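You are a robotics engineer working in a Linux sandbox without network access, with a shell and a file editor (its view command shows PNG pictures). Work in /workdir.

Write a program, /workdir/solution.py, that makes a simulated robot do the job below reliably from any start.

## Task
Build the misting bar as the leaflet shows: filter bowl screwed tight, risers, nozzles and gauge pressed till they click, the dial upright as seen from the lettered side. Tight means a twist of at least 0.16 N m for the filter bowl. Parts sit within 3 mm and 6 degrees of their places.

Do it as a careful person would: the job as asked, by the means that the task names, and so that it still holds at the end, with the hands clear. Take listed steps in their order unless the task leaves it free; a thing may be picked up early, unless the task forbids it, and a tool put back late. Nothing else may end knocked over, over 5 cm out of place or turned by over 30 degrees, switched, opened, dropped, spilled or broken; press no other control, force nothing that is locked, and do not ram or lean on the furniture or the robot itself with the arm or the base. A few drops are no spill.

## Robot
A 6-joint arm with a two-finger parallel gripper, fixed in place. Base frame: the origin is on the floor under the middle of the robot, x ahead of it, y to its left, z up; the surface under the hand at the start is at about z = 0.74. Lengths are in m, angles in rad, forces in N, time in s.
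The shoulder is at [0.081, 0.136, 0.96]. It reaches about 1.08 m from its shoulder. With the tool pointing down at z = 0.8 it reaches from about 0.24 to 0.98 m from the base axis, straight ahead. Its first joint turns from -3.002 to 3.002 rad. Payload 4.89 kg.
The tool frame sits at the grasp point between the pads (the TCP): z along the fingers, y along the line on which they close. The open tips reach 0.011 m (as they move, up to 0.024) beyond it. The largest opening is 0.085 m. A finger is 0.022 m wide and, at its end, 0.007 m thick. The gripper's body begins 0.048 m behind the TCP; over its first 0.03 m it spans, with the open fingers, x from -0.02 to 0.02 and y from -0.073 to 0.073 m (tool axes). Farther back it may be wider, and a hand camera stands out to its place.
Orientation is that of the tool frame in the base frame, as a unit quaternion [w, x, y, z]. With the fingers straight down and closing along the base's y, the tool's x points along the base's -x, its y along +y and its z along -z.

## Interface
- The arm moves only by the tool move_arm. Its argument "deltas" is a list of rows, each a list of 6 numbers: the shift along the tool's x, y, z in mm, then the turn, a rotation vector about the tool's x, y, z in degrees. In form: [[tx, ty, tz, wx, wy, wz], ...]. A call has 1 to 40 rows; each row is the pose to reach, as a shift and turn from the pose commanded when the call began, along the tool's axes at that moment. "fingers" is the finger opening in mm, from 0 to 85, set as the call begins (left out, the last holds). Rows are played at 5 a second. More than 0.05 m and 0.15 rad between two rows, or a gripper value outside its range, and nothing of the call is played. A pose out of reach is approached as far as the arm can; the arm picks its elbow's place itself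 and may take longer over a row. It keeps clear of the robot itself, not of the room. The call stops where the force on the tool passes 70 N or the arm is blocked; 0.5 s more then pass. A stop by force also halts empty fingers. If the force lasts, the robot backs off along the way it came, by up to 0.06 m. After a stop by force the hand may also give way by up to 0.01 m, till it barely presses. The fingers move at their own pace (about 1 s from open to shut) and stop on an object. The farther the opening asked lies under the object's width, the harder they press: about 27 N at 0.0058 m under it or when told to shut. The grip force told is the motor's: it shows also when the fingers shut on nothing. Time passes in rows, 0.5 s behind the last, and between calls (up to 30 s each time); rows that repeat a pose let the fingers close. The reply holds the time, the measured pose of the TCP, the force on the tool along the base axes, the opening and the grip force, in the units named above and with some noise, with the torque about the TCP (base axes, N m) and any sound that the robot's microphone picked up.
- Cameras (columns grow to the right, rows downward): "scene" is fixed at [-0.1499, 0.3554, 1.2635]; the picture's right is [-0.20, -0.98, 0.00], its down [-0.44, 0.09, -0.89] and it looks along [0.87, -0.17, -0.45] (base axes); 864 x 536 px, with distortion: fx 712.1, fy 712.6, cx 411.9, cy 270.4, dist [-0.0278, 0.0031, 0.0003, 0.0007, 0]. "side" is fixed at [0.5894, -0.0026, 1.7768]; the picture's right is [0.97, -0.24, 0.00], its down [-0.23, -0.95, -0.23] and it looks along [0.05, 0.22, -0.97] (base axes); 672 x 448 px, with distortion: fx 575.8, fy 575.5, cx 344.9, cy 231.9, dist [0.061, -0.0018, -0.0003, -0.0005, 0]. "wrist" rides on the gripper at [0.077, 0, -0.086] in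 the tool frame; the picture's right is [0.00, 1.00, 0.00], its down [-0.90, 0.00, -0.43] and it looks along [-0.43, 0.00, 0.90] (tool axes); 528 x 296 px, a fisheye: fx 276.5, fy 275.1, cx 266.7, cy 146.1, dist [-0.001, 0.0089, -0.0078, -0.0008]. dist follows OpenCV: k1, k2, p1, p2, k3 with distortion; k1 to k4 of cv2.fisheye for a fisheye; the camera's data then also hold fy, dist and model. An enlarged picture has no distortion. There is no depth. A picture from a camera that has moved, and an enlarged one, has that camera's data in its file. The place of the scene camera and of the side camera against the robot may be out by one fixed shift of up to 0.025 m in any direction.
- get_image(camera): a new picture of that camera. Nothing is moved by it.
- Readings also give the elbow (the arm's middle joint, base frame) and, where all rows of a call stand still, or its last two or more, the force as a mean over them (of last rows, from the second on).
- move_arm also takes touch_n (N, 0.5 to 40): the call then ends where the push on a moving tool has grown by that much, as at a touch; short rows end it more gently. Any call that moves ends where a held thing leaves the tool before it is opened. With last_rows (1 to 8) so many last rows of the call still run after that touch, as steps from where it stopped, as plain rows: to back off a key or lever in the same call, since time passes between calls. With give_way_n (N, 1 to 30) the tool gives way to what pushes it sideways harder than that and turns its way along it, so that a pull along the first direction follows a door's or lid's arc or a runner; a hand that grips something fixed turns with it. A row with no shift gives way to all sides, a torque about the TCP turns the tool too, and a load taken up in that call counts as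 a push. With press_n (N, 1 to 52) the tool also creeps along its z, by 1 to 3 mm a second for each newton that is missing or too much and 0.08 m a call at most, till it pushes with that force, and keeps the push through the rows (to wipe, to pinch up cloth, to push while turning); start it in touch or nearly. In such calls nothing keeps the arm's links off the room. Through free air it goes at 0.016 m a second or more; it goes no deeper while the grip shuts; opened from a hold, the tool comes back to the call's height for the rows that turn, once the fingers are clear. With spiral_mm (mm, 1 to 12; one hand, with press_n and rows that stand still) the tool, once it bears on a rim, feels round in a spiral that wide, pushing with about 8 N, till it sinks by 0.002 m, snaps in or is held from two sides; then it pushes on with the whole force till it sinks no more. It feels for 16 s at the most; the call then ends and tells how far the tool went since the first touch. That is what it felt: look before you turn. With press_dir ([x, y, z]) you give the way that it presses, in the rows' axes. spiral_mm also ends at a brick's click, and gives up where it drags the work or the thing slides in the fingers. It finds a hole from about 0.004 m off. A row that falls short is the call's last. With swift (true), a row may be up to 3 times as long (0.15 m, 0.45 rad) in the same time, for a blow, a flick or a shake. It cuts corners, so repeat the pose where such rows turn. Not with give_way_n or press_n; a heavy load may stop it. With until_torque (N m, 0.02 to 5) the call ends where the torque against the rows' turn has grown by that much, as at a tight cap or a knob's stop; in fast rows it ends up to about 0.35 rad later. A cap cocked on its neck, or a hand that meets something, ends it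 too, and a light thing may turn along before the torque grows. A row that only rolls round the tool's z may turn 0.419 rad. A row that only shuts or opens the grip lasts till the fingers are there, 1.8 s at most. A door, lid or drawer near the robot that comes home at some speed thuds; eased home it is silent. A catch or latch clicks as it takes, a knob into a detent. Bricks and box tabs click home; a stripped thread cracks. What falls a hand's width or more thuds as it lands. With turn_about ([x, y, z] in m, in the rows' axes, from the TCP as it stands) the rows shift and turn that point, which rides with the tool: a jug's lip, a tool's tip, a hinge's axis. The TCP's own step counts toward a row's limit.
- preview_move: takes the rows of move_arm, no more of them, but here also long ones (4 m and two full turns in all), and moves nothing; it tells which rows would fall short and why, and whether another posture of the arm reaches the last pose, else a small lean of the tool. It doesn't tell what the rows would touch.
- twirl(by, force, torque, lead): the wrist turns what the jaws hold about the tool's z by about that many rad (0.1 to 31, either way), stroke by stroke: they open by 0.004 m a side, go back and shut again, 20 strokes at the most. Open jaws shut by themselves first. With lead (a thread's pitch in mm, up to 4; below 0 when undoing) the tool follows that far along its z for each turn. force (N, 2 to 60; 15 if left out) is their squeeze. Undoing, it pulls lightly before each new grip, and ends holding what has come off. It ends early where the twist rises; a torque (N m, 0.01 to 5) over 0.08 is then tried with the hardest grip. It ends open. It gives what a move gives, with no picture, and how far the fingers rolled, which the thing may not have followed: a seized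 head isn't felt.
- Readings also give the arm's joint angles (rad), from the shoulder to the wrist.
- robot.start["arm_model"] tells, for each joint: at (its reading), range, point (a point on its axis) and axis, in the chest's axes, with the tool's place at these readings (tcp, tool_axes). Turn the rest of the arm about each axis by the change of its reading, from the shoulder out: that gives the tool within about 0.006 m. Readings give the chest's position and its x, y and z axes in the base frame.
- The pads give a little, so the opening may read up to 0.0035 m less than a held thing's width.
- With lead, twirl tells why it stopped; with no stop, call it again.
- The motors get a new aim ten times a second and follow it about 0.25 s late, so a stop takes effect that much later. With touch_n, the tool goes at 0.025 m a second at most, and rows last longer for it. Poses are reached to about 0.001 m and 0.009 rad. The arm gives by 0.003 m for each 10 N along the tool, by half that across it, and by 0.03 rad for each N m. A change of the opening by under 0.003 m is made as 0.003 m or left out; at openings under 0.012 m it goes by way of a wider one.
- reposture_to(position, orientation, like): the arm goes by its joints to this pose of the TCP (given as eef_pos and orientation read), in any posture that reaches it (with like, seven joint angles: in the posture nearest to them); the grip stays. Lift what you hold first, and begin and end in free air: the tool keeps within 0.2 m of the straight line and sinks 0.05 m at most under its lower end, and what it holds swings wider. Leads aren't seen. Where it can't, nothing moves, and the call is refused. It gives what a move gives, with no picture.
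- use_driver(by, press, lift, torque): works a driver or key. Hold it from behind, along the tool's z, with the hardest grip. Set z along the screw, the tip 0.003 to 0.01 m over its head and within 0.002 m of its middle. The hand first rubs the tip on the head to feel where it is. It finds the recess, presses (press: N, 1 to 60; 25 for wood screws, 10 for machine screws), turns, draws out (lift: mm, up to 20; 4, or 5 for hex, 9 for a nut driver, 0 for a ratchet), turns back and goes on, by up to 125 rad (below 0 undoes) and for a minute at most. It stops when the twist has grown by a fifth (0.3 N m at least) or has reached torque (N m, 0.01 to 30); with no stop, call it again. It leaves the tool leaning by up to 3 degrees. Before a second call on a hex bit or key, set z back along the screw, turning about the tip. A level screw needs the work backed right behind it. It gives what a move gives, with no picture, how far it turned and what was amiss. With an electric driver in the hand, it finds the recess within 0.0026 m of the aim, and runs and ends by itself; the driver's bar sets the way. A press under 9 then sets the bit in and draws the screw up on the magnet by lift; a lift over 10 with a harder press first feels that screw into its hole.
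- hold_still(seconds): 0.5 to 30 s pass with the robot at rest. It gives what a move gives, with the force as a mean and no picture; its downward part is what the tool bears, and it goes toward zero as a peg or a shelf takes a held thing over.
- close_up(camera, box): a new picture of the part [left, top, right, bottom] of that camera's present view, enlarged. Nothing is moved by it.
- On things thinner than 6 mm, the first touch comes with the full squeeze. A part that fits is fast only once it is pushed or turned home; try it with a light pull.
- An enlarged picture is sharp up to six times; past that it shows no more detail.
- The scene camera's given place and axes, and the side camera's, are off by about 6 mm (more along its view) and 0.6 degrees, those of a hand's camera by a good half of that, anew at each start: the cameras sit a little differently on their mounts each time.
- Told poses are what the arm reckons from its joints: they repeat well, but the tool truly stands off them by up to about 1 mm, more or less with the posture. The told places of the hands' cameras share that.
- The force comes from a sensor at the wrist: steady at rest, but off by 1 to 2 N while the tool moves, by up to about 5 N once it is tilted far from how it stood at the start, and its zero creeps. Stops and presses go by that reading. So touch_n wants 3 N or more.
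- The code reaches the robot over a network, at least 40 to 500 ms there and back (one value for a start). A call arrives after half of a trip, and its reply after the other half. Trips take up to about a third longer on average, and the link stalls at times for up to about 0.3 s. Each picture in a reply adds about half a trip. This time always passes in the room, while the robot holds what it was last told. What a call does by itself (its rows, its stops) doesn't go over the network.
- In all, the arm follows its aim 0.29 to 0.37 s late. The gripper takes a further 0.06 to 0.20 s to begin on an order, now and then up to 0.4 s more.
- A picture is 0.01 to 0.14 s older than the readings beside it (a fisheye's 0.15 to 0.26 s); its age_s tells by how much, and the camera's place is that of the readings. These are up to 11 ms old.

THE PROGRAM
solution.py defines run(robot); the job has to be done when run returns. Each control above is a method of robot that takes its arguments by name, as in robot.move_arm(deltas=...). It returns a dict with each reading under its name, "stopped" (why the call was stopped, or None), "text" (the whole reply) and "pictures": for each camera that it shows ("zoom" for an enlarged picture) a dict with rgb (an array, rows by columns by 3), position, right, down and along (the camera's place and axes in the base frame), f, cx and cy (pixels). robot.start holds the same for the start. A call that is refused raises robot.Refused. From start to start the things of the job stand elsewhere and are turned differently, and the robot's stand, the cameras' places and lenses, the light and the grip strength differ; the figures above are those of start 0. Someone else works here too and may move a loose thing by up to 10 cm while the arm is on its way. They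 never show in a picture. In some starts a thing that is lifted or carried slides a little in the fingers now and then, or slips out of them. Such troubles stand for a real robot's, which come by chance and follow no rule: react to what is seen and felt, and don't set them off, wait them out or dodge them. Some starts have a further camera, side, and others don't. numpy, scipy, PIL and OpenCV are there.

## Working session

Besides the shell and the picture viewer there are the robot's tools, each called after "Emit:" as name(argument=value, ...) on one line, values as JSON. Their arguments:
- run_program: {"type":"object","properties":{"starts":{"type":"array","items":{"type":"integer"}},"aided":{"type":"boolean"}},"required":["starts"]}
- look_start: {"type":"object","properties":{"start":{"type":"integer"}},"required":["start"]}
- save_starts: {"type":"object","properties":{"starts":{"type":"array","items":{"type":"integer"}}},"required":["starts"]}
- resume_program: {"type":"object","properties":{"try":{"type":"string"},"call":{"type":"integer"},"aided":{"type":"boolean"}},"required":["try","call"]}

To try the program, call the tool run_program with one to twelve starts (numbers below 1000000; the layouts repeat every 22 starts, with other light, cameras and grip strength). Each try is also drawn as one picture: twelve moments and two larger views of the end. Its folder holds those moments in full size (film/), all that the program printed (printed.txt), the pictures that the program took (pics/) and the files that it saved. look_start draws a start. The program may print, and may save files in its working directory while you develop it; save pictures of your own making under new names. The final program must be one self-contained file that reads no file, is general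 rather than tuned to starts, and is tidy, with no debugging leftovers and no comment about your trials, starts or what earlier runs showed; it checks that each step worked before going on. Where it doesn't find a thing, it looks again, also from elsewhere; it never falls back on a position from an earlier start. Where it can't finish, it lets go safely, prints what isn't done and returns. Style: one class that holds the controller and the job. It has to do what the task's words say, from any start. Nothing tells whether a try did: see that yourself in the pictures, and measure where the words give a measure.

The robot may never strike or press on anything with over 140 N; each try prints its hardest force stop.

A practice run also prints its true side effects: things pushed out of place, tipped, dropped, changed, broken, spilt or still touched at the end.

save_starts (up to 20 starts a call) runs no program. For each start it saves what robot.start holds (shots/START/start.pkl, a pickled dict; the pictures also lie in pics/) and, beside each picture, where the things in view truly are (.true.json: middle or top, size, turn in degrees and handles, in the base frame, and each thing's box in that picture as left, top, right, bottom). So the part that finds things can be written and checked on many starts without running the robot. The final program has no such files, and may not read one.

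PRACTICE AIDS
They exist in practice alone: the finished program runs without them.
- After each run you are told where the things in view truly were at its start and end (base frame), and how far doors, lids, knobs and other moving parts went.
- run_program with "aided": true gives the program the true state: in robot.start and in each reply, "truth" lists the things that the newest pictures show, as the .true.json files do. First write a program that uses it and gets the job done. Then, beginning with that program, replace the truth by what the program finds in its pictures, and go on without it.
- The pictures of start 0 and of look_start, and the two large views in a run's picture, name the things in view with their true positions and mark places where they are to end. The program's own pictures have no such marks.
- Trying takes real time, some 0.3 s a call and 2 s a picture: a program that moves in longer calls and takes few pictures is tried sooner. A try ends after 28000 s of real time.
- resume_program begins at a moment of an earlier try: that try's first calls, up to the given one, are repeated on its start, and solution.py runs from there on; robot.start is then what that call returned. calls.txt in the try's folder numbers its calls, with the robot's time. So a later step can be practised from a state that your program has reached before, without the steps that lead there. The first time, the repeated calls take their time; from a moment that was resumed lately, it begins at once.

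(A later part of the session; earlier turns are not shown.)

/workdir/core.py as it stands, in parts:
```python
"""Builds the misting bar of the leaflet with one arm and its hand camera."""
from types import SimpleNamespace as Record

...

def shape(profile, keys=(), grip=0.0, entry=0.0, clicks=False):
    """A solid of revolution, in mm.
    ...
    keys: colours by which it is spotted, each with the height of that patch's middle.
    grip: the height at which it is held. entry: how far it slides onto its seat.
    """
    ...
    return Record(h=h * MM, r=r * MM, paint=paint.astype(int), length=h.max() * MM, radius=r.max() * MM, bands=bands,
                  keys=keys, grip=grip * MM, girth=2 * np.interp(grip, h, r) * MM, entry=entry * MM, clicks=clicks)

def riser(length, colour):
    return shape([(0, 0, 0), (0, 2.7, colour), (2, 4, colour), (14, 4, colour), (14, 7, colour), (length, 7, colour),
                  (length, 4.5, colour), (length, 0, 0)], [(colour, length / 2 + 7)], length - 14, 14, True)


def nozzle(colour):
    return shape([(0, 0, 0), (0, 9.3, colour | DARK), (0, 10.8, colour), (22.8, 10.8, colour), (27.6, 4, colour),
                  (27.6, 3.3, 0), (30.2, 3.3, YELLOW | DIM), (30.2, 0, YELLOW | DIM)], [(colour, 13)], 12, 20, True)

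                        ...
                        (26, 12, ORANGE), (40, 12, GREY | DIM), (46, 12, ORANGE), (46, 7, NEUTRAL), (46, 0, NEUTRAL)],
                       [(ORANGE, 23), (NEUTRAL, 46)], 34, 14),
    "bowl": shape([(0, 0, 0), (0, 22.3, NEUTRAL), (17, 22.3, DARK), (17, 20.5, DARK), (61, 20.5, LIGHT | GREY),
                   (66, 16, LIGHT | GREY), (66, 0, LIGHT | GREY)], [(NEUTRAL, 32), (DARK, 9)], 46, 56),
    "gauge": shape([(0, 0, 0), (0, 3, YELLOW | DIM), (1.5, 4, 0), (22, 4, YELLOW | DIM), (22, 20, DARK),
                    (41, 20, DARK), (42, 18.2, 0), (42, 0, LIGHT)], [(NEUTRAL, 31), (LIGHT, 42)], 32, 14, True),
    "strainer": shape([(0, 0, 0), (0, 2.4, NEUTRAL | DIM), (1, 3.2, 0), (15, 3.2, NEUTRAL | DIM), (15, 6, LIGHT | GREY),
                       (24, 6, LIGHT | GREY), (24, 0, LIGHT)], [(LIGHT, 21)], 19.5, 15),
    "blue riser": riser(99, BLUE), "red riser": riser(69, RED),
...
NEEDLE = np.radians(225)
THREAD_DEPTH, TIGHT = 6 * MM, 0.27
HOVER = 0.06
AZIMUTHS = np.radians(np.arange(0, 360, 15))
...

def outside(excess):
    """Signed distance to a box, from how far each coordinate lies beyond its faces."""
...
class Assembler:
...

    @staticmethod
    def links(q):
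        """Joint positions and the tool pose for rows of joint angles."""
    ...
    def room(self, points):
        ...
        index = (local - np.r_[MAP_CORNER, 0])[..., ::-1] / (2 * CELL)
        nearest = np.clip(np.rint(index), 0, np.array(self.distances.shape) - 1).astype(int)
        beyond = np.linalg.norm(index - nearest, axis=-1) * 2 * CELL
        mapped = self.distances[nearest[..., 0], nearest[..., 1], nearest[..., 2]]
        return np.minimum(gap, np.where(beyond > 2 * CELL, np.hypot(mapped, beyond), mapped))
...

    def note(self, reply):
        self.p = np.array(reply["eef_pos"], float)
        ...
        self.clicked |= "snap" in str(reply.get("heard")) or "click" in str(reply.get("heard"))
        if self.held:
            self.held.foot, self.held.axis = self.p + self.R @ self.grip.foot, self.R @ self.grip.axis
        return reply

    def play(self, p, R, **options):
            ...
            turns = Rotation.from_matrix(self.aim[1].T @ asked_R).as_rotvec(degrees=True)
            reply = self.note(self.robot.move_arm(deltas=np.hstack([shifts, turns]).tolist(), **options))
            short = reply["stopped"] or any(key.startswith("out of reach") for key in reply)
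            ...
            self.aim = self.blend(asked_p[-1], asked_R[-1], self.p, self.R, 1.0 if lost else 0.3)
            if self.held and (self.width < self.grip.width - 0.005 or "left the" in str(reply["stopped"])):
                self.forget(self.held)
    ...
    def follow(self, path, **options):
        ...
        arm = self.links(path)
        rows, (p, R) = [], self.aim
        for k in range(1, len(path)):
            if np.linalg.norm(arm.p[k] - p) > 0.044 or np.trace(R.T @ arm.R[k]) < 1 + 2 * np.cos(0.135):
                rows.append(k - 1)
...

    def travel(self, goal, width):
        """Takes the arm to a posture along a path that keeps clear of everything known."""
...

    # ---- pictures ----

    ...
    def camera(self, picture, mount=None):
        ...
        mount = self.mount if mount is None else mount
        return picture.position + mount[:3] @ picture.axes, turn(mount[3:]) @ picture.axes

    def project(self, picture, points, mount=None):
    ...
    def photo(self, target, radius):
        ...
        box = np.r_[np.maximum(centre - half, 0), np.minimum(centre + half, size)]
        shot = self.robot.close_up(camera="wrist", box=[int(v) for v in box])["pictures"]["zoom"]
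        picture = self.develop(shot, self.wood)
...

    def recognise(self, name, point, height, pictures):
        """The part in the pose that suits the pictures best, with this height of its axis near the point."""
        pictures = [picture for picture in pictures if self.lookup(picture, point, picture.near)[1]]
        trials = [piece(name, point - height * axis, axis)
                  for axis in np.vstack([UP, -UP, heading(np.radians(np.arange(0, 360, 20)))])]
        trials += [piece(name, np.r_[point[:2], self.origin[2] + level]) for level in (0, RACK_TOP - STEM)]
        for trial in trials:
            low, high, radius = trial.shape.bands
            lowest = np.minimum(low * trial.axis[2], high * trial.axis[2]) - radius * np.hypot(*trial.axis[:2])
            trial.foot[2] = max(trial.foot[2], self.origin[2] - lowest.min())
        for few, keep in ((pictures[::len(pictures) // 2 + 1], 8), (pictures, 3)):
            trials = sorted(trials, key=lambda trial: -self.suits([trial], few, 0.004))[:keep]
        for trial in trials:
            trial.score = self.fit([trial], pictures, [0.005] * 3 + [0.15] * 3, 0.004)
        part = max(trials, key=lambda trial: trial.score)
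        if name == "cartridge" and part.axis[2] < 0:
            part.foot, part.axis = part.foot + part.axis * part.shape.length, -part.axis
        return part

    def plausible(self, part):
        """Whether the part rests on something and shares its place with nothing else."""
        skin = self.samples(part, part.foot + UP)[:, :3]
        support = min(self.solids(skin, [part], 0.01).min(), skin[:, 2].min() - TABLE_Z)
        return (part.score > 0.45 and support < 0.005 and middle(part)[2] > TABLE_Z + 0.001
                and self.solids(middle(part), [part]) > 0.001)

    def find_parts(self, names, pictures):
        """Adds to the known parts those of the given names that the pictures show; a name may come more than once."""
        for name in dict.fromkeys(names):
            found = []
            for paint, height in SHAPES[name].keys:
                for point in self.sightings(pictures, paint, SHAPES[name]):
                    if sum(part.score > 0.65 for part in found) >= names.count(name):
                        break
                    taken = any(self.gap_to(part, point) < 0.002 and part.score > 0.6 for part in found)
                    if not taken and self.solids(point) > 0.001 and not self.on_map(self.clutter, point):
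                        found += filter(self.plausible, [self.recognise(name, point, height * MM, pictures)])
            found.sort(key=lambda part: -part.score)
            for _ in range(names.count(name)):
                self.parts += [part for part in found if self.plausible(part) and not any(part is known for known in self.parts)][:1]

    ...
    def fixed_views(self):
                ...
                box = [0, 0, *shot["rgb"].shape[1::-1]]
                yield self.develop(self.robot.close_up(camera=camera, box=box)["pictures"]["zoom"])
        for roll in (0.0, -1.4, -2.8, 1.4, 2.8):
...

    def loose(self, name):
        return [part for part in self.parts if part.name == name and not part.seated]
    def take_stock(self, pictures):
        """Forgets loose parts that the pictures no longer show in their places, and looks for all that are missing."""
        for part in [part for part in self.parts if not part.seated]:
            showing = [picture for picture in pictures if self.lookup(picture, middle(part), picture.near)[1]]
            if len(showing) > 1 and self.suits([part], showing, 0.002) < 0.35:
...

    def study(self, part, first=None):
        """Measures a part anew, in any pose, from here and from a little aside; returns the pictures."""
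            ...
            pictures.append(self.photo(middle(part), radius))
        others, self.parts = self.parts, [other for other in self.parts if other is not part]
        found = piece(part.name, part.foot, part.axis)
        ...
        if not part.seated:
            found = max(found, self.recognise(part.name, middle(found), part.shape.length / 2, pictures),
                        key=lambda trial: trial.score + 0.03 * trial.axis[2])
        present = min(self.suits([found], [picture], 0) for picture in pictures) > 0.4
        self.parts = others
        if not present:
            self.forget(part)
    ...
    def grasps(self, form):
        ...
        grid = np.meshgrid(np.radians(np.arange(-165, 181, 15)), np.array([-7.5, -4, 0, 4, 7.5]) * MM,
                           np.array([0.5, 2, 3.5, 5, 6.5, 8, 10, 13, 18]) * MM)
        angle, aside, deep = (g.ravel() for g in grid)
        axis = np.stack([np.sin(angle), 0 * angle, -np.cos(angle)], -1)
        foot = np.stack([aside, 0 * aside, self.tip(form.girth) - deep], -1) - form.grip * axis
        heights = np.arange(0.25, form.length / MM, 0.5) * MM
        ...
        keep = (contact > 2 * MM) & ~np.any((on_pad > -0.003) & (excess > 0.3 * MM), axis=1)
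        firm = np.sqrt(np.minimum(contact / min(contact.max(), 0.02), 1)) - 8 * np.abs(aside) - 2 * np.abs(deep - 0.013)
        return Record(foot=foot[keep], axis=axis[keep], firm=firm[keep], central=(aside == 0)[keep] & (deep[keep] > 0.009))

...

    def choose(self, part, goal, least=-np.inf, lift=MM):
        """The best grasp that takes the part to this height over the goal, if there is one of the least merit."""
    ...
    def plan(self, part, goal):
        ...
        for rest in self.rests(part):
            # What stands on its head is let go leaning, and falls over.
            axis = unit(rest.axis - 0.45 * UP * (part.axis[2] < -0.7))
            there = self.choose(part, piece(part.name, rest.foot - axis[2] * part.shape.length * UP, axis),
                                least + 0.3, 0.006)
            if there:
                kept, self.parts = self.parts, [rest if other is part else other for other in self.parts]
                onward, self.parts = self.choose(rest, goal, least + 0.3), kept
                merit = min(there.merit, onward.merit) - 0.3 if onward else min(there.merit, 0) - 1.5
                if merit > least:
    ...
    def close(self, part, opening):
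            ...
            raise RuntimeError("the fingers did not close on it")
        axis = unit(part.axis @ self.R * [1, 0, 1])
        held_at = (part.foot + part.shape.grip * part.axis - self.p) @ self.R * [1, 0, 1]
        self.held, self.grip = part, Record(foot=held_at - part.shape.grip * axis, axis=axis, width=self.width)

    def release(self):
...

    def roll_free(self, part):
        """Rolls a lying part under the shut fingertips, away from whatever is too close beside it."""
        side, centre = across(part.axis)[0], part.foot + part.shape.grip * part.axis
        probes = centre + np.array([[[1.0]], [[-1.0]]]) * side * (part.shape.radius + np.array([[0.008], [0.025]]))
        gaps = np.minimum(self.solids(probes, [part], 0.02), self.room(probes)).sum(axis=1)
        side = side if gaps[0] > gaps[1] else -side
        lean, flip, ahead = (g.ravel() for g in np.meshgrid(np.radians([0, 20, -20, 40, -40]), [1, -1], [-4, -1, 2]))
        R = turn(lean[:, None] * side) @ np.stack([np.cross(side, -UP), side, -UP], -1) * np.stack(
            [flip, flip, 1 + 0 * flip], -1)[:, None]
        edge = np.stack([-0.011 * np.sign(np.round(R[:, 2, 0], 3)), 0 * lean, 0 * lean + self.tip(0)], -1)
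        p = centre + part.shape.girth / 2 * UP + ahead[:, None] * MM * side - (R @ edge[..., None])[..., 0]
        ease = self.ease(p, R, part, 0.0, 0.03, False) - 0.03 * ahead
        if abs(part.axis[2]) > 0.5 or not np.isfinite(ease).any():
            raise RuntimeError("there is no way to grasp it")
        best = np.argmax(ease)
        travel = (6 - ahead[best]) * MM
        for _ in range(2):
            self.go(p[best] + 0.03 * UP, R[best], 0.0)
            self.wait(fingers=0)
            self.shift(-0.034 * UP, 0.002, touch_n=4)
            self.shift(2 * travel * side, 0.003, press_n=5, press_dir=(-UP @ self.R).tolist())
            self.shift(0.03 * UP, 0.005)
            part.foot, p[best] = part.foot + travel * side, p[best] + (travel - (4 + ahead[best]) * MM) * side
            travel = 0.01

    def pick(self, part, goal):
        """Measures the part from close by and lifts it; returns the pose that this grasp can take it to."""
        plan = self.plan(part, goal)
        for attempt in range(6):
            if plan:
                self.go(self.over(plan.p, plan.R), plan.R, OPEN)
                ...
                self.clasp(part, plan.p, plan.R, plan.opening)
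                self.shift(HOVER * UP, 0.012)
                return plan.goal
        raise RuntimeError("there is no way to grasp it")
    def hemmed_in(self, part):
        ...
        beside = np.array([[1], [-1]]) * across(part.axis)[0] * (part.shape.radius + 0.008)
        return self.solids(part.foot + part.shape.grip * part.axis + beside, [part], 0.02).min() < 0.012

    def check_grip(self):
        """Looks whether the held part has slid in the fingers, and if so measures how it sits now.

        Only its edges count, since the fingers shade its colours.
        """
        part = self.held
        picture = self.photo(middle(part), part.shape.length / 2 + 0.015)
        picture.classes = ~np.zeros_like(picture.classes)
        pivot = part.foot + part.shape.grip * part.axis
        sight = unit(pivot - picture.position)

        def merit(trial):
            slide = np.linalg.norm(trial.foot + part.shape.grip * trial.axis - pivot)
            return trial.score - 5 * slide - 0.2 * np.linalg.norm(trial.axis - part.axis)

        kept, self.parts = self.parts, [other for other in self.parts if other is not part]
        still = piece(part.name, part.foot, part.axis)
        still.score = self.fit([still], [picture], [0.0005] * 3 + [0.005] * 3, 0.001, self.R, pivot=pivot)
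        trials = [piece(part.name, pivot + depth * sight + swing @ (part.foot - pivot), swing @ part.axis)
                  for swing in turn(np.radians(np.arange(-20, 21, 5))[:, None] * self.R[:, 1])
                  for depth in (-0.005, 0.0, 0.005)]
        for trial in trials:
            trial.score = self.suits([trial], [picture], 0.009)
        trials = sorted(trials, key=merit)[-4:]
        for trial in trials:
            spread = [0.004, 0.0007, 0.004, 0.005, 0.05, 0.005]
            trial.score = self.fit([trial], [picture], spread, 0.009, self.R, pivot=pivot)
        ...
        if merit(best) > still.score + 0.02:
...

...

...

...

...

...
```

```bash
cd /workdir && cp core.py core_v3.py && cat > edit2.py <<'E'
s=open('core.py').read()
def rep(old,new,n=1):
    global s
    assert s.count(old)>=1,old
    assert s.count(old)==n,(s.count(old),old)
    s=s.replace(old,new)
def block(start,end,new):
    global s
    a=s.index(start); b=s.index(end,a) if end else len(s); s=s[:a]+new+s[b:]

# shapes: several grip heights
rep("keys=(), grip=0.0, entry","keys=(), grips=(0,), entry")
rep("    grip: the height at which it is held. entry: how far it slides onto its seat.","    grips: the heights at which it may be held, the best first. entry: how far it slides onto its seat.")
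rep("keys=keys, grip=grip * MM, girth=2 * np.interp(grip, h, r) * MM, entry=entry * MM, clicks=clicks)",
    "keys=keys, grips=np.array(grips) * MM, girth=2 * np.interp(grips[0], h, r) * MM, entry=entry * MM,\n                  clicks=clicks)")
rep("[(colour, length / 2 + 7)], length - 14, 14, True)","[(colour, length / 2 + 7)],\n                 [length - 14, length / 2 + 7, 26], 14, True)")
rep("[(colour, 13)], 12, 20, True)","[(colour, 13)], [12], 20, True)")
rep("(NEUTRAL, 46)], 34, 14)","(NEUTRAL, 46)], [34], 14)")
rep("(DARK, 9)], 46, 56)","(DARK, 9)], [46], 56)")
rep("(LIGHT, 42)], 32, 14, True)","(LIGHT, 42)], [32], 14, True)")
rep("[(LIGHT, 21)], 19.5, 15)","[(LIGHT, 21)], [19.5], 15)")
rep('''def outside(excess):''','''def underside(part):
    """The height of the part's lowest point."""
    low, high, radius = part.shape.bands
    return part.foot[2] + np.min(np.minimum(low * part.axis[2], high * part.axis[2]) - radius * np.hypot(*part.axis[:2]))


def nearest(part, point):
    """The point of the part's axis that lies nearest to the given one."""
    return part.foot + part.axis * ((point - part.foot) @ part.axis)


def outside(excess):''')
rep('''        nearest = np.clip(np.rint(index), 0, np.array(self.distances.shape) - 1).astype(int)
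        beyond = np.linalg.norm(index - nearest, axis=-1) * 2 * CELL
        mapped = self.distances[nearest[..., 0], nearest[..., 1], nearest[..., 2]]''',
'''        cell = np.clip(np.rint(index), 0, np.array(self.distances.shape) - 1).astype(int)
        beyond = np.linalg.norm(index - cell, axis=-1) * 2 * CELL
        mapped = self.distances[cell[..., 0], cell[..., 1], cell[..., 2]]''')

# calls
rep('''    def note(self, reply):''','''    def call(self, control, **arguments):
        try:
            return getattr(self.robot, control)(**arguments)
        except self.robot.Refused as refusal:
            raise RuntimeError(f"the robot refused: {refusal}") from refusal

    def note(self, reply):''')
rep("self.robot.move_arm(deltas=","self.call(\"move_arm\", deltas=")
rep('self.robot.close_up(camera="wrist"','self.call("close_up", camera="wrist"')
rep('self.robot.close_up(camera=camera','self.call("close_up", camera=camera')
rep('self.width < self.grip.width - 0.005 or','self.width < 0.003 or')
rep('''        rows, (p, R) = [], self.aim
        for k in range(1, len(path)):
            if np.linalg.norm(arm.p[k] - p) > 0.044 or''','''        rows, (p, R), stride = [], self.aim, 0.028 if self.held else 0.044
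        for k in range(1, len(path)):
            if np.linalg.norm(arm.p[k] - p) > stride or''')
block("    def travel(self","    # ---- pictures",'''    def routes(self, start, goal):
        """Joint paths between two postures, from the lowest to the highest."""
        levels = self.links(np.array([start, goal])).p[:, 2] - TABLE_Z
        heights = np.array([0, 0.06, 0.09, 0.12, 0.16, 0.2, 0.24] if self.held else [0, 0.12, 0.2])
        rises = np.maximum(heights[:, None] - levels, 0)
        pairs = set(product(*rises.T)) if self.held else set(map(tuple, rises))
        pairs = [(*pair, False) for pair in sorted(pairs, key=lambda pair: np.sum((levels + pair) ** 2))]
        pairs += [(*np.maximum(height - levels, 0), tuck) for tuck in (False, True) for height in (0.28, 0.38)]
        for up, down, tuck in pairs:
            tucked = [np.array([q[0], -0.1, 1.8, 1.9, np.pi / 2, q[5]]) for q in (start, goal)] if tuck else []
            yield self.between([start] + self.raised(start, up) + tucked + self.raised(goal, down)[::-1] + [goal])

    def travel(self, goal, width):
        """Takes the arm to a posture along a path that keeps clear of everything known."""
        start = self.joints(self.p[None], self.R[None])[0]
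        best, best_path = -np.inf, None
        for path in self.routes(start if np.all(np.isfinite(start)) else self.q, goal):
            gaps = self.clearance(path[::2], max(width, self.width), [self.held], laden=bool(self.held))
            p = self.links(path[::2]).p
            wanted = np.minimum(gaps[0] + 0.2 * np.linalg.norm(p - p[0], axis=1),
                                gaps[-1] + 0.2 * np.linalg.norm(p - p[-1], axis=1))
            spare = np.min(gaps - np.minimum(wanted, 0.02 if self.held else 0.03))
            if spare > best:
                best, best_path = spare, path
            if spare > -0.002:
                break
        fingers = {} if self.held else {"fingers": width / MM}
        return best > -0.015 and self.follow(best_path, **fingers)

''')
rep("from types import","from itertools import product\nfrom types import")

# recognition
block("    def recognise(self","    def find_parts(",'''    def recognise(self, name, point, height, pictures):
        """The part in the pose that suits the pictures best, with this height of its axis near the point."""
        pictures = [picture for picture in pictures if self.lookup(picture, point, picture.near)[1]]

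        def best_of(trials):
            for trial in trials:
                trial.foot[2] += max(self.origin[2] - underside(trial), 0)
            for few, keep in ((pictures[::len(pictures) // 2 + 1], 8), (pictures, 3)):
                trials = sorted(trials, key=lambda trial: -self.suits([trial], few, 0.004))[:keep]
            for trial in trials:
                trial.score = self.fit([trial], pictures, [0.005] * 3 + [0.15] * 3, 0.004)
            return max(trials, key=self.credit)

        level = heading(np.radians(np.arange(0, 360, 20)))
        part = best_of([piece(name, point - height * axis, axis) for axis in np.vstack([UP, -UP, level])]
                       + [piece(name, np.r_[point[:2], self.origin[2] + z]) for z in (0, RACK_TOP - STEM)])
        if abs(part.axis[2]) < 0.95 and middle(part)[2] > self.origin[2] + part.shape.radius + 0.003:
            way = unit(part.axis * [1, 1, 0])
            leaning = [unit(sign * way + slope * UP) for sign in (1, -1) for slope in (-0.9, -0.5, -0.2, 0.2, 0.5, 0.9)]
            trials = [piece(name, middle(part) - axis * part.shape.length / 2, axis) for axis in leaning]
            part = max(part, best_of(trials), key=self.credit)
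        if name == "cartridge" and part.axis[2] < 0:
            part.foot, part.axis = part.foot + part.axis * part.shape.length, -part.axis
        return part

    def credit(self, part):
        """How well a fitted pose suits the pictures; zero if it floats or shares its place with something else."""
        skin = self.samples(part, part.foot + UP)[:, :3]
        clearance = underside(part) - self.origin[2]
        lowest = part.shape.entry + 0.003 if part.axis[2] > 0.9 else 0.002
        core = part.foot + np.linspace(lowest, part.shape.length - 0.002, 8)[:, None] * part.axis
        possible = (-0.004 < clearance and min(self.solids(skin, [part], 0.01).min(), clearance) < 0.006
                    and self.solids(core, [part]).min() > -0.0005)
        return part.score * possible

    def plausible(self, part):
        return self.credit(part) > 0.45

''')
rep('''                self.parts += [part for part in found if self.plausible(part) and not any(part is known for known in self.parts)][:1]''',
'''                found = [part for part in found if self.plausible(part)]
                self.parts, found = self.parts + found[:1], found[1:]''')
rep('''            found = max(found, self.recognise(part.name, middle(found), part.shape.length / 2, pictures),
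                        key=lambda trial: trial.score + 0.03 * trial.axis[2])
        present = min(self.suits([found], [picture], 0) for picture in pictures) > 0.4
''','''            found = max(found, self.recognise(part.name, middle(found), part.shape.length / 2, pictures),
                        key=lambda trial: self.credit(trial) + 0.03 * trial.axis[2])
            found = self.laid_flat(found, pictures)
        present = self.credit(found) and min(self.suits([found], [picture], 0) for picture in pictures) > 0.4
''')
rep('''    def study(self, part, first=None):''','''    def laid_flat(self, part, pictures):
        """The part fitted as lying on the table, if that suits the pictures about as well; else the part as it is."""
        axis = unit(part.axis * [1, 1, 0] + 1e-9)
        centre = np.r_[middle(part)[:2], self.origin[2] + part.shape.radius]
        if part.name == "bowl" or abs(part.axis[2]) > 0.15 or abs(middle(part)[2] - centre[2]) > 0.003:
            return part
        flat = piece(part.name, centre - axis * part.shape.length / 2, axis)
        flat.score = self.fit([flat], pictures, [0.003, 0.003, 0.0002, 0.001, 0.001, 0.1], 0.003)
        return flat if flat.score > part.score - 0.04 else part

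    def study(self, part, first=None):''')

# grasps
rep('''                           np.array([0.5, 2, 3.5, 5, 6.5, 8, 10, 13, 18]) * MM)
        angle, aside, deep = (g.ravel() for g in grid)''','''                           np.array([0.5, 2, 3.5, 5, 6.5, 8, 10, 13, 18]) * MM, form.grips)
        angle, aside, deep, grip = (g.ravel() for g in grid)''')
rep("-1) - form.grip * axis","-1) - grip[:, None] * axis")
rep('''        firm = np.sqrt(np.minimum(contact / min(contact.max(), 0.02), 1)) - 8 * np.abs(aside) - 2 * np.abs(deep - 0.013)
''','''        keep &= (grip == form.grips[0]) | (aside == 0) & (np.abs(axis[:, 0]) > 0.6)
        firm = np.sqrt(np.minimum(contact / min(contact.max(), 0.02), 1)) - 8 * np.abs(aside)
        firm -= 2 * np.abs(deep - 0.013) + 0.3 * (grip != form.grips[0])
''')
rep('''    def choose(self''','''    def leaning(self, rest, pitch):
        """A pose with one end raised from a lying one, so that a part which is let go in it falls into the other."""
        axis = np.cos(pitch) * rest.axis + np.sin(pitch) * UP
        part = piece(rest.name, rest.foot + (rest.axis - axis) * rest.shape.length * (pitch < 0), axis)
        part.foot[2] += self.origin[2] - underside(part)
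        return part

    def choose(self''')
rep('''            # What stands on its head is let go leaning, and falls over.
            axis = unit(rest.axis - 0.45 * UP * (part.axis[2] < -0.7))
            there = self.choose(part, piece(part.name, rest.foot - axis[2] * part.shape.length * UP, axis),
                                least + 0.3, 0.006)
''','''            there = self.choose(part, self.leaning(rest, -0.42 * (part.axis[2] < -0.7)), least + 0.3, 0.006)
''')
rep('''        axis = unit(part.axis @ self.R * [1, 0, 1])
        held_at = (part.foot + part.shape.grip * part.axis - self.p) @ self.R * [1, 0, 1]
        self.held, self.grip = part, Record(foot=held_at - part.shape.grip * axis, axis=axis, width=self.width)
''','''        self.take_up(part, part)

    def take_up(self, part, seen):
        """Notes that the part is in the fingers, in the pose that was seen but centred between them."""
        axis, pinch = unit(seen.axis @ self.R * [1, 0, 1]), nearest(seen, self.p + 0.01 * self.R[:, 2])
        foot = (pinch - self.p) @ self.R * [1, 0, 1] - (pinch - seen.foot) @ seen.axis * axis
        self.held, self.grip = part, Record(foot=foot, axis=axis)
        part.foot, part.axis = self.p + self.R @ foot, self.R @ axis
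''')
block("    def roll_free(self","    def pick(",'''    def roll_free(self, part):
        """Rolls a lying part under the shut fingertips, away from whatever is too close beside it."""
        side, centre = across(part.axis)[0], middle(part)
        probes = centre + np.array([[[1.0]], [[-1.0]]]) * side * (part.shape.radius + np.array([[0.008], [0.025]]))
        gaps = np.minimum(self.solids(probes, [part], 0.02), self.room(probes)).sum(axis=1)
        side = side if gaps[0] > gaps[1] else -side
        grid = np.meshgrid(np.radians([0, 15, 30, 45, 60]), AZIMUTHS[::2], AZIMUTHS[::6], np.array([-4, -1, 2]) * MM)
        lean, azimuth, yaw, ahead = (g.ravel() for g in grid)
        R = turn(lean[:, None] * heading(azimuth)) @ turn(yaw[:, None] * UP) @ np.stack([np.cross(UP, side), side, -UP], -1)
        edge = np.column_stack([-np.tanh(R[:, 2, :2] * 8) * [0.011, 0.007], 0 * lean + self.tip(0)])
        p = centre + part.shape.girth / 2 * UP + ahead[:, None] * side - (R @ edge[..., None])[..., 0]
        ease = self.ease(p, R, part, 0.0, 0.03, False) - 30 * ahead
        if abs(part.axis[2]) > 0.7 or not np.isfinite(ease).any():
            raise RuntimeError("there is no way to grasp it")
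        best = np.argmax(ease)
        travel = 0.5 * part.shape.radius - ahead[best]
        self.go(p[best] + 0.03 * UP, R[best], 0.0)
        self.wait(fingers=0)
        self.zero_load()
        self.shift(-0.034 * UP, 0.002, touch_n=4)
        self.shift(2 * travel * side, 0.003, press_n=5, press_dir=(-UP @ self.R).tolist())
        self.shift(0.03 * UP, 0.005)
        part.foot = part.foot + travel * side

''')
rep("for attempt in range(6):\n            if plan:","for attempt in range(7):\n            if plan:")
rep("self.shift(HOVER * UP, 0.012)\n","self.shift(LIFT * UP, 0.008)\n")
rep("HOVER = 0.06","HOVER, LIFT = 0.06, 0.035")
rep("self.solids(part.foot + part.shape.grip * part.axis + beside, [part], 0.02)","self.solids(middle(part) + beside, [part], 0.02)")
block("    def check_grip(self","    def bring(",'''    def check_grip(self):
        """Looks whether the held part has slid in the fingers; returns the picture and the pose that it shows.

        Only edges count, since the fingers shade the part's colours. The clear bowl has too few of them.
        """
        part = self.held
        picture = self.photo(middle(part), part.shape.length / 2 + 0.015)
        picture.classes = ~np.zeros_like(picture.classes)
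        pivot = nearest(part, self.p + 0.01 * self.R[:, 2])

        def merit(trial):
            slide = np.linalg.norm(nearest(trial, pivot) - pivot) + abs((trial.foot - part.foot) @ part.axis)
            return trial.score - 5 * slide - 0.2 * np.linalg.norm(trial.axis - part.axis)

        with self.without(part):
            still = piece(part.name, part.foot, part.axis)
            still.score = self.fit([still], [picture], [0.0005] * 3 + [0.005] * 3, 0.001, self.R, pivot=pivot)
            trials = [piece(part.name, pivot + depth * unit(pivot - picture.position) + swing @ (part.foot - pivot),
                            swing @ part.axis) for depth in (-0.005, 0.0, 0.005)
                      for swing in turn(np.radians(np.arange(-20, 21, 5))[:, None] * self.R[:, 1])]
            for trial in trials:
                trial.score = self.suits([trial], [picture], 0.009)
            trials = sorted(trials, key=merit)[-4:]
            for trial in trials:
                spread = [0.004, 0.0007, 0.004, 0.005, 0.05, 0.005]
                trial.score = self.fit([trial], [picture], spread, 0.009, self.R, pivot=pivot)
        best = max(trials, key=merit)
        picture.still, picture.best = still, best  # DEV
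        if merit(best) < still.score + 0.05 or part.name == "bowl":
            return picture, still
        self.take_up(part, best)
        return picture, best

''')
rep('''            picture = self.check_grip()
            if np.linalg.norm''','''            view = self.check_grip()
            if np.linalg.norm''')
rep('''                return picture
        raise RuntimeError("it keeps moving''','''                return view
        raise RuntimeError("it keeps moving''')
rep("picture = self.bring(goal, entry + 0.02)","view = self.bring(goal, entry + 0.02)")
rep("self.dial_error(picture.part, picture) * UP","self.dial_error(*view) * UP")
rep("def dial_error(self, gauge, picture):","def dial_error(self, picture, gauge):")
rep('''                picture = self.check_grip()
                error = self.dial_error(picture.part, picture)
''','''                error = self.dial_error(*self.check_grip())
''')
rep("self.dial_error(gauge, self.study(gauge)[0])","self.dial_error(self.study(gauge)[0], gauge)")
rep('''    def loose(self, name):''','''    @contextmanager
    def without(self, part, *stand_ins):
        """Leaves a part out of the known ones for a while."""
        known, self.parts = self.parts, [other for other in self.parts if other is not part] + list(stand_ins)
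        try:
            yield
        finally:
            self.parts = known

    def loose(self, name):''')
rep("from itertools import","from contextlib import contextmanager\nfrom itertools import")
block("        others, self.parts = self.parts, [other","        if not present:",'''        with self.without(part):
            found = piece(part.name, part.foot, part.axis)
            found.score = self.fit([found], pictures, [0.004] * 3 + [0.1] * 3, 0.008)
            found = max(found, self.recognise(part.name, middle(found), part.shape.length / 2, pictures),
                        key=lambda trial: self.credit(trial) + 0.03 * trial.axis[2])
            found = self.laid_flat(found, pictures)
            present = self.credit(found) and min(self.suits([found], [picture], 0) for picture in pictures) > 0.4
''')
rep('''                kept, self.parts = self.parts, [rest if other is part else other for other in self.parts]
                onward, self.parts = self.choose(rest, goal, least + 0.3), kept
''','''                with self.without(part, rest):
                    onward = self.choose(rest, goal, least + 0.3)
''')
rep('''        for part in [part for part in self.parts if not part.seated]:
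''','''        for part in [part for part in self.parts if not part.seated or part.name == "strainer"
                     and self.solids(middle(part) + 0.02 * UP) > 0]:
''')

# tightening
block("    def tighten(self","    @staticmethod\n    def upright_on",'''    def tighten(self, bowl, goal):
        """Screws the bowl down, stroke by stroke, until it resists with more than the twist that is asked for.

        The twist is taken from how the load falls as the fingers open, since the sensor's zero moves with the wrist.
        """
        if self.held:
            self.release()
        opening = bowl.shape.girth + 0.02
        bowl.foot, bowl.axis = goal.foot + THREAD_DEPTH * UP, UP
        stroke = self.grip_to_turn(bowl, -2 * np.pi, opening)
        start, screwed = self.aim, 0.0
        for _ in range(60):
            self.zero_load()
            if not self.swivel(bowl, stroke, until_torque=0.24):
                self.swivel(bowl, -0.14)
            self.wait(3)
            twist, self.held = self.twist(bowl), None
            self.wait(fingers=opening / MM)
            self.wait(2)
            if twist - self.twist(bowl) > TIGHT:
                return self.rise()
            bowl.foot, bowl.axis = goal.foot + THREAD_DEPTH * UP, UP
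            back = np.arctan2(np.cross(self.R[:, 1], start[1][:, 1])[2], start[1][:, 1] @ self.R[:, 1])
            back = (back + 0.3) % (2 * np.pi) - 0.3
            self.swivel(bowl, back)
            screwed += back
            if screwed > 5 * 2 * np.pi:
                break
            self.play(*self.line(*start, 0.01))
            self.close(bowl, opening)
        raise RuntimeError("it does not come tight")

    def twist(self, part):
        """The torque on the hand about the part's upright axis."""
        return self.load[5] + np.cross(self.p - part.foot, self.load[:3])[2]

    def captive(self):
        """Whether the held part, which has not clicked, resists a light pull or a push to either side."""
        self.unload()
        self.shift(0.004 * UP, 0.002)
        self.clicked = self.load[2] < -7
        pushes = []
        for way in () if self.clicked else (0.003, -0.006, 0.003):
            self.shift(way * self.R[:, 1], 0.002)
            self.wait(2)
            pushes.append(self.load[:3] @ self.R[:, 1])
        self.shift(-0.003 * UP, 0.002)
        return self.clicked or pushes[1] - pushes[0] > 3

''')
rep('''        if self.held:
            self.release()
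        for pushes in range(3):''','''        if self.held and part.shape.clicks and not self.clicked and not self.captive():
            self.shift(LIFT * UP, 0.008)
            self.set_aside()
            raise RuntimeError("it missed its seat")
        if self.held:
            self.release()
        for pushes in range(3):''')
rep("THREAD_DEPTH, TIGHT = 6 * MM, 0.27","THREAD_DEPTH, TIGHT = 6 * MM, 0.24")
rep("            elif self.p[2] < TABLE_Z + 0.25:","            elif self.clearance(self.q[None], self.width, [self.held], laden=bool(self.held))[0] < 0.02:")
block("    def set_aside(self",None,'''    def set_aside(self):
        """Lays the held part down in the open."""
        part = self.held
        rests = [(self.leaning(rest, pitch), 0.02 * k + 0.3 * abs(pitch))
                 for k, rest in enumerate(self.rests(part)) for pitch in (0, -0.5, 0.5, 1.0)]
        ease = [self.ease(*self.poses(self.grip, rest.foot + 0.006 * UP, rest.axis), part, part.shape.girth + 0.01,
                          0.03, False).max() - cost for rest, cost in rests]
        rest = rests[np.argmax(ease)][0]
        self.lay_down(rest)
        if abs(rest.axis[2]) > 0.1:
            self.forget(part)

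    def steps(self):
        """The leaflet's steps, each with its parts in the poses in which they are to end; short risers come first."""
        risers = sorted((SHAPES[f"{colour} riser"].length + 0.002, colour, x) for colour, x in zip(COLOURS, PORTS))
        steps = [[("cartridge", SPIGOT, 0.010)], [("bowl", SPIGOT, 0.0)], [("gauge", PORTS[4], 0.002)],
                 [(f"{colour} riser", x, 0.002) for _, colour, x in risers],
                 [("strainer", x, top - 0.015) for top, _, x in risers],
                 [(f"{colour} nozzle", x, top - 0.011) for top, colour, x in risers]]
        return [[piece(name, self.bench(x, 0, BAR_TOP + z)) for name, x, z in step] for step in steps]

    def undone(self, goals):
        return [goal for goal in goals
                if not any(part.seated and part.name == goal.name and self.upright_on(part, goal) for part in self.parts)]

    def build(self):
        """Goes through the steps in their order; where one fails, it looks over the whole bench and tries again."""
        for attempt in range(3):
            if attempt:
                self.take_stock(list(self.sweep()))
            for step in self.steps():
                for goal in self.undone(step):
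                    self.install(goal)
                if self.undone(step):
                    break
            else:
                return

    def work(self):
        """Does the job, leaves the hand empty and clear, and tells what is not done."""
        for stage in (self.survey, self.build):
            try:
                stage()
            except Exception as trouble:
                print(f"Stopped: {trouble}")
                break
        try:
            if self.held:
                self.set_aside()
            self.rise()
        except RuntimeError as trouble:
            print(f"While clearing away: {trouble}")
        missing = [goal.name for step in self.steps() for goal in self.undone(step)]
        print(f"Not fitted: {', '.join(missing)}." if missing else "The misting bar is built.")


def run(robot):
    Assembler(robot).work()
''')
rep('''        for _ in range(10):
            try:''','''        for _ in range(8):
            try:''')
rep('''        raise RuntimeError(f"the {name} could not be fitted")
''','''        if self.held:
            self.set_aside()
''')
rep('''"""Fits a part of the goal's kind in the goal's pose."""''','''"""Tries to fit a part of the goal's kind in the goal's pose, and ends with an empty hand."""''')
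open('core.py','w').write(s)

s=open('devlog.py').read()
rep("P=super().check_grip(*a,**k)","P,seen=super().check_grip(*a,**k)")
rep("s.draw('grip',P.part,[P])","s.draw('grip',seen,[P])")
rep("before=before)\n        return P","before=before)\n        return P,seen")
rep("log('   grip',s.desc(part),'moved'","log('   grip',s.desc(part),'was',s.vs(before),'moved'")
rep("        super().survey();","        if s.parts: return\n        super().survey();")
rep("take_stock nudge inspect","take_stock captive")
rep("def traced(name):","""    def build(s):
        try: return super().build()
        except Exception: log(traceback.format_exc()); raise
    def twist(s,p):
        r=super().twist(p); log('      twist',round(r,2)); return r
def traced(name):""")
rep("        if s.parts: return\n        super().survey();","        if s.parts: return\n        try: super().survey()\n        except Exception: log(traceback.format_exc()); raise\n        ")
s=s.replace("\n         log('SURVEY'","\n        log('SURVEY'")
open('devlog.py','w').write(s)
E
python3 edit2.py && grep -n "\.grip\b" core.py | grep shape; sed -i 's/b.shape.grip\*/b.shape.grips[0]*/' t_grip.py; python3 -c "import devlog"; export OMP_NUM_THREADS=1; sed -i "s|A=pickle.load(open(f'/tmp/A{i}.pkl','rb'));|A=pickle.load(open(f'/tmp/A{i}.pkl','rb'));|" t_plan.py; (python3 t_det.py 0 1 2 3 4 5 > /tmp/d1 & python3 t_det.py 6 7 8 9 10 11 > /tmp/d2; wait; cat /tmp/d1 /tmp/d2)
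```

```text
1516:        ease = [self.ease(*self.poses(self.grip, rest.foot + 0.006 * UP, rest.axis), part, part.shape.girth + 0.01,
0 racks 2 0.36 -0.267 40 1 14
    blue riser 0.52 2.3mm 0d; green nozzle 0.57 0.8mm 5d; yellow nozzle 0.94 4.1mm 3d; strainer 0.55 0.9mm 1d; strainer 0.49 1.6mm 2d;
1 racks 2 0.36 -0.267 22 1 14
    blue riser 0.46 1.9mm 0d; red riser 0.56 12.6mm 179d; red nozzle 0.81 3.9mm 1d; green nozzle 0.86 3.5mm 2d; yellow nozzle 0.86 3.5mm 0d; strainer 0.49 388.5mm 19d; strainer 0.46 142.7mm 93d;
2 racks 2 0.291 -0.267 28 1 13
    green riser 0.59 1.1mm 0d; strainer 0.56 150.1mm 94d; strainer 0.52 1.3mm 1d;
3 racks 2 0.36 -0.267 52 1 15
    green riser 0.57 0.5mm 0d; blue nozzle 0.82 6.3mm 179d; yellow nozzle 0.86 1.6mm 9d; cartridge 0.59 2.1mm 0d; gauge 0.56 1.7mm 2d; bowl 0.59 1.8mm 1d; strainer 0.56 82.1mm 93d; strainer 0.53 1.7mm 3d;
4 racks 2 0.363 -0.267 19 1 14
    blue riser 0.51 2.1mm 0d; red riser 0.45 2.5mm 1d; green nozzle 0.51 5.4mm 173d; strainer 0.59 2.9mm 2d; strainer 0.55 7.0mm 19d;
5 racks 2 0.36 -0.267 10 1 15
    yellow riser 0.52 1.8mm 2d; strainer 0.60 1.0mm 1d; strainer 0.57 1.6mm 1d;
6 racks 2 0.363 -0.267 34 1 15
    blue riser 0.51 2.4mm 1d; red riser 0.48 1.9mm 3d; green riser 0.47 2.1mm 0d; cartridge 0.57 2.6mm 1d; strainer 0.55 2.2mm 2d; strainer 0.53 2.4mm 3d; strainer 0.52 2.2mm 3d;
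7 racks 2 0.363 -0.267 16 1 13
    red riser 0.57 0.9mm 2d; blue nozzle 0.52 1.0mm 1d; strainer 0.72 2.6mm 12d; strainer 0.66 2.3mm 15d; strainer 0.66 2.0mm 14d;
8 racks 2 0.36 -0.267 48 1 14
    blue riser 0.57 2.2mm 1d;
9 racks 2 0.36 -0.267 22 1 15
    blue riser 0.54 2.5mm 1d; red nozzle 0.69 6.9mm 175d; strainer 0.63 68.6mm 96d;
10 racks 2 0.36 -0.267 18 1 14
    blue riser 0.58 1.6mm 1d;
11 racks 2 0.36 -0.267 29 1 15
    blue riser 0.57 1.5mm 1d; green riser 0.52 2.3mm 1d; bowl 0.58 1.2mm 2d; strainer 0.75 1.7mm 9d; strainer 0.75 2.2mm 10d; strainer 0.71 1.3mm 11d; strainer 0.53 2.7mm 15d;
```

```bash
cd /workdir && export OMP_NUM_THREADS=1; mkdir -p /tmp/old && cp dev.py data.py mont.py t_det.py /tmp/old/ && cp runs/021_start7/solution.py /tmp/old/s.py && cp core_v3.py /tmp/old/core.py && mkdir -p /tmp/old/pics && sed -i "s|/tmp/A|/tmp/old/A|" /tmp/old/t_det.py && cd /tmp/old && (python3 t_det.py 1 > o1 & python3 t_det.py 7 > o2; wait; cat o1 o2); ls -la /workdir/reg.pkl; cat /workdir/t_reg.py | head -30
```

```text
1 racks 2 0.36 -0.267 17 1 14
    blue riser 0.46 1.9mm 0d; red riser 0.56 12.6mm 179d; red nozzle 0.81 3.9mm 1d; green nozzle 0.86 3.5mm 2d; yellow nozzle 0.86 3.5mm 0d; strainer 0.46 142.7mm 93d; strainer 0.45 2.4mm 1d;
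7 racks 2 0.363 -0.267 13 1 13
    red riser 0.57 0.9mm 2d; blue nozzle 0.52 1.0mm 1d; strainer 0.72 2.6mm 12d; strainer 0.66 2.3mm 15d; strainer 0.66 2.0mm 14d;
-rw-r--r-- 1 agent agent 3866 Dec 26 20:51 /workdir/reg.pkl
from dev import *
import pickle
out={}
for f in data.surveys():
    d=data.load(f); A=mk(d['start']); t=time.time()
    P=[pic(A,c) for c in d['pics'] if c['tag']=='survey']; wood=np.mean([p.wood for p in P],0)
    C=[pic(A,c,wood) for c in d['pics'] if c['tag']=='cal']
    A.place_manifold(*A.spot_manifold(P[0])[1:])
    s0=A.register(P[:1],0.012)
    e0=np.round((A.origin-d['origin'])@A.axes*1e3,1),round(np.degrees(A.axes[:,0]@d['axes'][:,1]),2)
    s=A.register(P+C,0.014,[.003]*3+[.006]*3)
    print(f[-22:-11],round(s0,2),*e0,round(s,2),'mount',np.round(A.mount*1e3,1),'dorig',np.round((A.origin-d['origin'])@A.axes*1e3,1),'yaw',round(np.degrees(A.axes[:,0]@d['axes'][:,1]),2),round(time.time()-t,1))
    out[f]=(A.mount,A.origin,A.axes)
pickle.dump(out,open('reg.pkl','wb'))
```

```bash
cd /workdir && python3 -c "
import data
d=data.load(data.surveys()[1]); print({k:(v if k!='rgb' else v.shape) for k,v in d['pics'][1].items()}); print([c['tag'] for c in d['pics']])"
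```

```text
{'position': array([0.4197, 0.6561, 1.1806]), 'right': array([-0.4769,  0.8508,  0.2209]), 'down': array([0.8636, 0.4068, 0.298 ]), 'along': array([ 0.1636,  0.3329, -0.9287]), 'f': 357.3, 'cx': 262.1, 'cy': 291.3, 'age_s': 0.187, 'rgb': (528, 528, 3), 'tag': 'survey', 'p': array([0.4649, 0.7062, 1.0879]), 'R': array([[-0.84944784, -0.47747212, -0.22463024],
       [-0.5109802 ,  0.85054676,  0.12437623],
       [ 0.13167234,  0.22043272, -0.96647391]]), 'q': array([0.81 , 0.874, 0.449, 1.257, 1.318, 0.274]), 'w': 0.085}
['wide', 'survey', 'survey', 'cal', 'survey', 'survey', 'cal', 'survey', 'cal', 'survey', 'survey', 'cal', 'survey', 'cal', 'survey', 'survey', 'survey']
```

```bash
cd /workdir && export OMP_NUM_THREADS=1; sed -i "s/if 'w' in c: A.width=c\['w'\]; A.mask_hand(P)/if 'w' in c: A.width,A.p,A.R=c['w'],c['p'],c['R']; A.mask_hand(P)/; s/P=\[pic(A,c) for c in d\['pics'\] if c\['tag'\]=='survey'\]/A.wood=pic(A,d['pics'][1]).wood; P=[pic(A,c,A.wood) for c in d['pics'] if c['tag']=='survey']/" dev.py; (python3 t_det.py 0 1 2 3 4 5 > /tmp/d1 & python3 t_det.py 6 7 8 9 10 11 > /tmp/d2; wait; cat /tmp/d1 /tmp/d2 | paste - - | sed 's/  */ /g')
```

```text
0 racks 2 0.363 -0.267 33 1 15	 blue riser 0.58 2.6mm 0d; yellow nozzle 0.94 4.1mm 3d; bowl 0.62 4.4mm 2d; strainer 0.60 125.3mm 92d; strainer 0.58 1.6mm 0d; strainer 0.55 1.6mm 2d;
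1 racks 2 0.363 -0.267 40 1 14	 red riser 0.71 6.5mm 1d; green riser 0.52 2.0mm 1d; strainer 0.58 1.7mm 1d; strainer 0.52 2.0mm 0d; strainer 0.50 2.0mm 1d;
2 racks 2 0.363 -0.267 26 1 15	 blue riser 0.59 0.7mm 1d; strainer 0.60 1.0mm 1d; strainer 0.59 146.2mm 89d;
3 racks 2 0.363 -0.267 31 1 15	 blue riser 0.58 1.8mm 1d; blue nozzle 0.81 6.1mm 179d; yellow nozzle 0.88 1.6mm 10d; strainer 0.47 413.7mm 6d;
4 racks 2 0.363 -0.267 29 1 14	 green riser 0.55 1.8mm 0d; strainer 0.56 2.8mm 1d; strainer 0.49 2.7mm 2d;
5 racks 2 0.363 -0.267 35 1 15	 blue riser 0.51 1.6mm 1d; strainer 0.59 1.1mm 0d; strainer 0.53 1.5mm 0d;
6 racks 2 0.363 -0.267 45 1 15	 blue riser 0.48 2.5mm 1d; red riser 0.78 3.7mm 1d; cartridge 0.59 2.4mm 1d; strainer 0.52 1.5mm 2d; strainer 0.52 1.9mm 0d; strainer 0.50 2.2mm 3d;
7 racks 2 0.363 -0.267 27 1 15	 blue riser 0.45 1.7mm 1d; green riser 0.54 2.3mm 1d; strainer 0.69 66.2mm 94d; strainer 0.68 2.8mm 11d;
8 racks 2 0.36 -0.267 38 1 15	 bowl 0.61 4.8mm 3d;
9 racks 2 0.363 -0.267 40 1 15	 blue riser 0.59 1.1mm 1d; strainer 0.58 1.3mm 1d; strainer 0.57 69.3mm 95d;
10 racks 2 0.363 -0.267 25 1 15	 blue riser 0.54 1.1mm 0d;
11 racks 2 0.36 -0.267 41 1 15	 blue riser 0.59 2.3mm 2d; yellow riser 0.86 4.8mm 1d; bowl 0.55 1.5mm 8d; strainer 0.77 0.9mm 9d;
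```

```bash
cd /workdir && export OMP_NUM_THREADS=1; python3 t_reg.py | cut -c1-150 | head -4; (python3 t_det.py 0 1 2 3 4 5 > /tmp/d1 & python3 t_det.py 6 7 8 9 10 11 > /tmp/d2; wait; cat /tmp/d1 /tmp/d2 | paste - - | sed 's/  */ /g')
```

```text
18_start101 0.36 [-0.8 -1.7  1. ] 0.06 0.56 mount [-0.9 -0.9  3.2 -0.1 -0.9 -0.9] dorig [-0.8 -1.3 -0.7] yaw 0.01 2.4
18_start102 0.34 [-1.2  0.9  0.1] 0.34 0.55 mount [-2.1 -0.3  1.3  1.3  2.2 -4.6] dorig [ 0.5 -0.7 -1.4] yaw 0.04 2.2
19_start103 0.41 [-7.3 -0.1  0.6] 0.39 0.54 mount [-2.8  0.   1.9  0.9 10.7 -3.1] dorig [-0.2 -1.  -0.5] yaw 0.05 2.5
19_start104 0.4 [ 3.3 -2.3 -2.1] 0.24 0.52 mount [ 2.4  0.1 -4.2 -4.2 -4.5 -3.3] dorig [-1.1  0.4 -0.3] yaw 0.04 2.5
0 racks 2 0.363 -0.267 34 1 15	 blue riser 0.58 2.5mm 0d; yellow nozzle 0.94 4.1mm 3d; bowl 0.62 4.4mm 2d; strainer 0.61 125.3mm 93d; strainer 0.58 1.6mm 0d; strainer 0.56 1.6mm 2d;
1 racks 2 0.363 -0.267 40 1 14	 green riser 0.52 2.1mm 1d; strainer 0.58 1.7mm 1d; strainer 0.52 2.0mm 0d; strainer 0.50 2.0mm 1d;
2 racks 2 0.363 -0.267 25 1 15	 blue riser 0.59 0.7mm 1d; strainer 0.60 146.1mm 89d; strainer 0.60 1.0mm 1d;
3 racks 2 0.363 -0.267 32 1 15	 blue riser 0.58 1.8mm 1d; blue nozzle 0.81 6.1mm 179d; yellow nozzle 0.88 1.7mm 10d; strainer 0.55 442.3mm 37d;
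4 racks 2 0.363 -0.267 29 1 14	 green riser 0.54 2.4mm 2d; strainer 0.56 2.8mm 1d; strainer 0.50 350.0mm 8d;
5 racks 2 0.363 -0.267 36 1 15	 blue riser 0.51 1.6mm 1d; strainer 0.59 1.0mm 0d; strainer 0.52 1.5mm 0d;
6 racks 2 0.363 -0.267 47 1 15	 blue riser 0.47 2.7mm 1d; red riser 0.76 3.5mm 0d; cartridge 0.59 2.3mm 1d; strainer 0.52 1.5mm 2d; strainer 0.51 2.3mm 2d; strainer 0.50 2.1mm 3d;
7 racks 2 0.363 -0.267 27 1 15	 blue riser 0.45 1.5mm 1d; green riser 0.55 2.3mm 2d; blue nozzle 0.71 5.2mm 177d; green nozzle 0.56 2.0mm 4d; strainer 0.69 66.2mm 94d; strainer 0.68 2.8mm 12d;
8 racks 2 0.36 -0.267 38 1 15	 bowl 0.61 4.8mm 3d;
9 racks 2 0.363 -0.267 41 1 15	 blue riser 0.59 1.1mm 1d; strainer 0.58 1.4mm 1d; strainer 0.57 69.3mm 95d;
10 racks 2 0.363 -0.267 24 1 15	 blue riser 0.54 1.0mm 0d;
11 racks 2 0.36 -0.267 54 1 15	 blue riser 0.59 2.2mm 2d; yellow riser 0.86 4.8mm 1d; bowl 0.59 2.5mm 5d; strainer 0.77 1.0mm 9d;
```

```bash
cd /workdir && export OMP_NUM_THREADS=1; cp dev.py /tmp/old/; cd /tmp/old; (python3 t_det.py 2 0 > o1 & python3 t_det.py 7 9 > o2; wait; cat o1 o2| paste - - | sed 's/  */ /g'); cd /workdir; cat > t_a.py <<'E'
from dev import *
import pickle
for i in (0,1,2,3,4,7,9):
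    A=pickle.load(open(f'/tmp/A{i}.pkl','rb')); d=data.load(data.surveys()[i]); B=lambda p:np.round((p-A.origin)@A.axes*1e3).astype(int)
    T=[p for p in map(truth_part,d['truth']) if p]
    print(i,'missed',[(t.name,B(middle(t)).tolist(),round(t.axis[2],1)) for t in T if min([np.linalg.norm(middle(t)-middle(p)) for p in A.parts if p.name==t.name]+[1])>0.01],
      'false',[(p.name,B(middle(p)).tolist(),round(p.axis[2],1)) for p in A.parts if min(np.linalg.norm(middle(t)-middle(p)) for t in T if p.name==t.name)>0.01])
E
python3 t_a.py | sed 's/np.float64//g'
```

```text
2 racks 2 0.363 -0.267 21 1 15	 blue riser 0.59 0.7mm 1d; strainer 0.60 1.0mm 1d; strainer 0.53 1.3mm 1d;
0 racks 2 0.363 -0.267 27 1 15	 blue riser 0.58 2.5mm 0d; yellow nozzle 0.94 4.1mm 3d; bowl 0.62 4.4mm 2d; strainer 0.58 1.6mm 0d; strainer 0.56 1.6mm 2d; strainer 0.55 0.9mm 2d;
7 racks 2 0.363 -0.267 23 1 15	 blue riser 0.45 1.5mm 1d; green riser 0.55 2.3mm 2d; blue nozzle 0.74 3.9mm 98d; green nozzle 0.58 7.8mm 104d; strainer 0.68 2.8mm 12d; strainer 0.59 1.2mm 0d;
9 racks 2 0.363 -0.267 30 1 15	 blue riser 0.59 1.1mm 1d; strainer 0.63 71.2mm 170d; strainer 0.58 1.4mm 1d;
0 missed [('strainer', [-35, -236, 13], (1.0))] false [('strainer', [81, -207, 50], (-0.0))]
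1 missed [('blue riser', [-175, -130, 60], (1.0))] false []
2 missed [('strainer', [-245, 72, 13], (1.0))] false [('strainer', [-79, 105, 47], (0.0))]
3 missed [('strainer', [9, -188, 12], (-1.0))] false [('strainer', [-565, -151, 9], (0.8))]
4 missed [('strainer', [-218, -242, 11], (1.0)), ('blue riser', [-174, -132, 58], (1.0))] false [('strainer', [-554, -146, 18], (1.0))]
7 missed [('strainer', [-132, -183, 13], (1.0))] false [('strainer', [272, 45, 46], (-0.1))]
9 missed [('strainer', [-18, 93, 13], (1.0))] false [('strainer', [21, -189, 50], (-0.1))]
```

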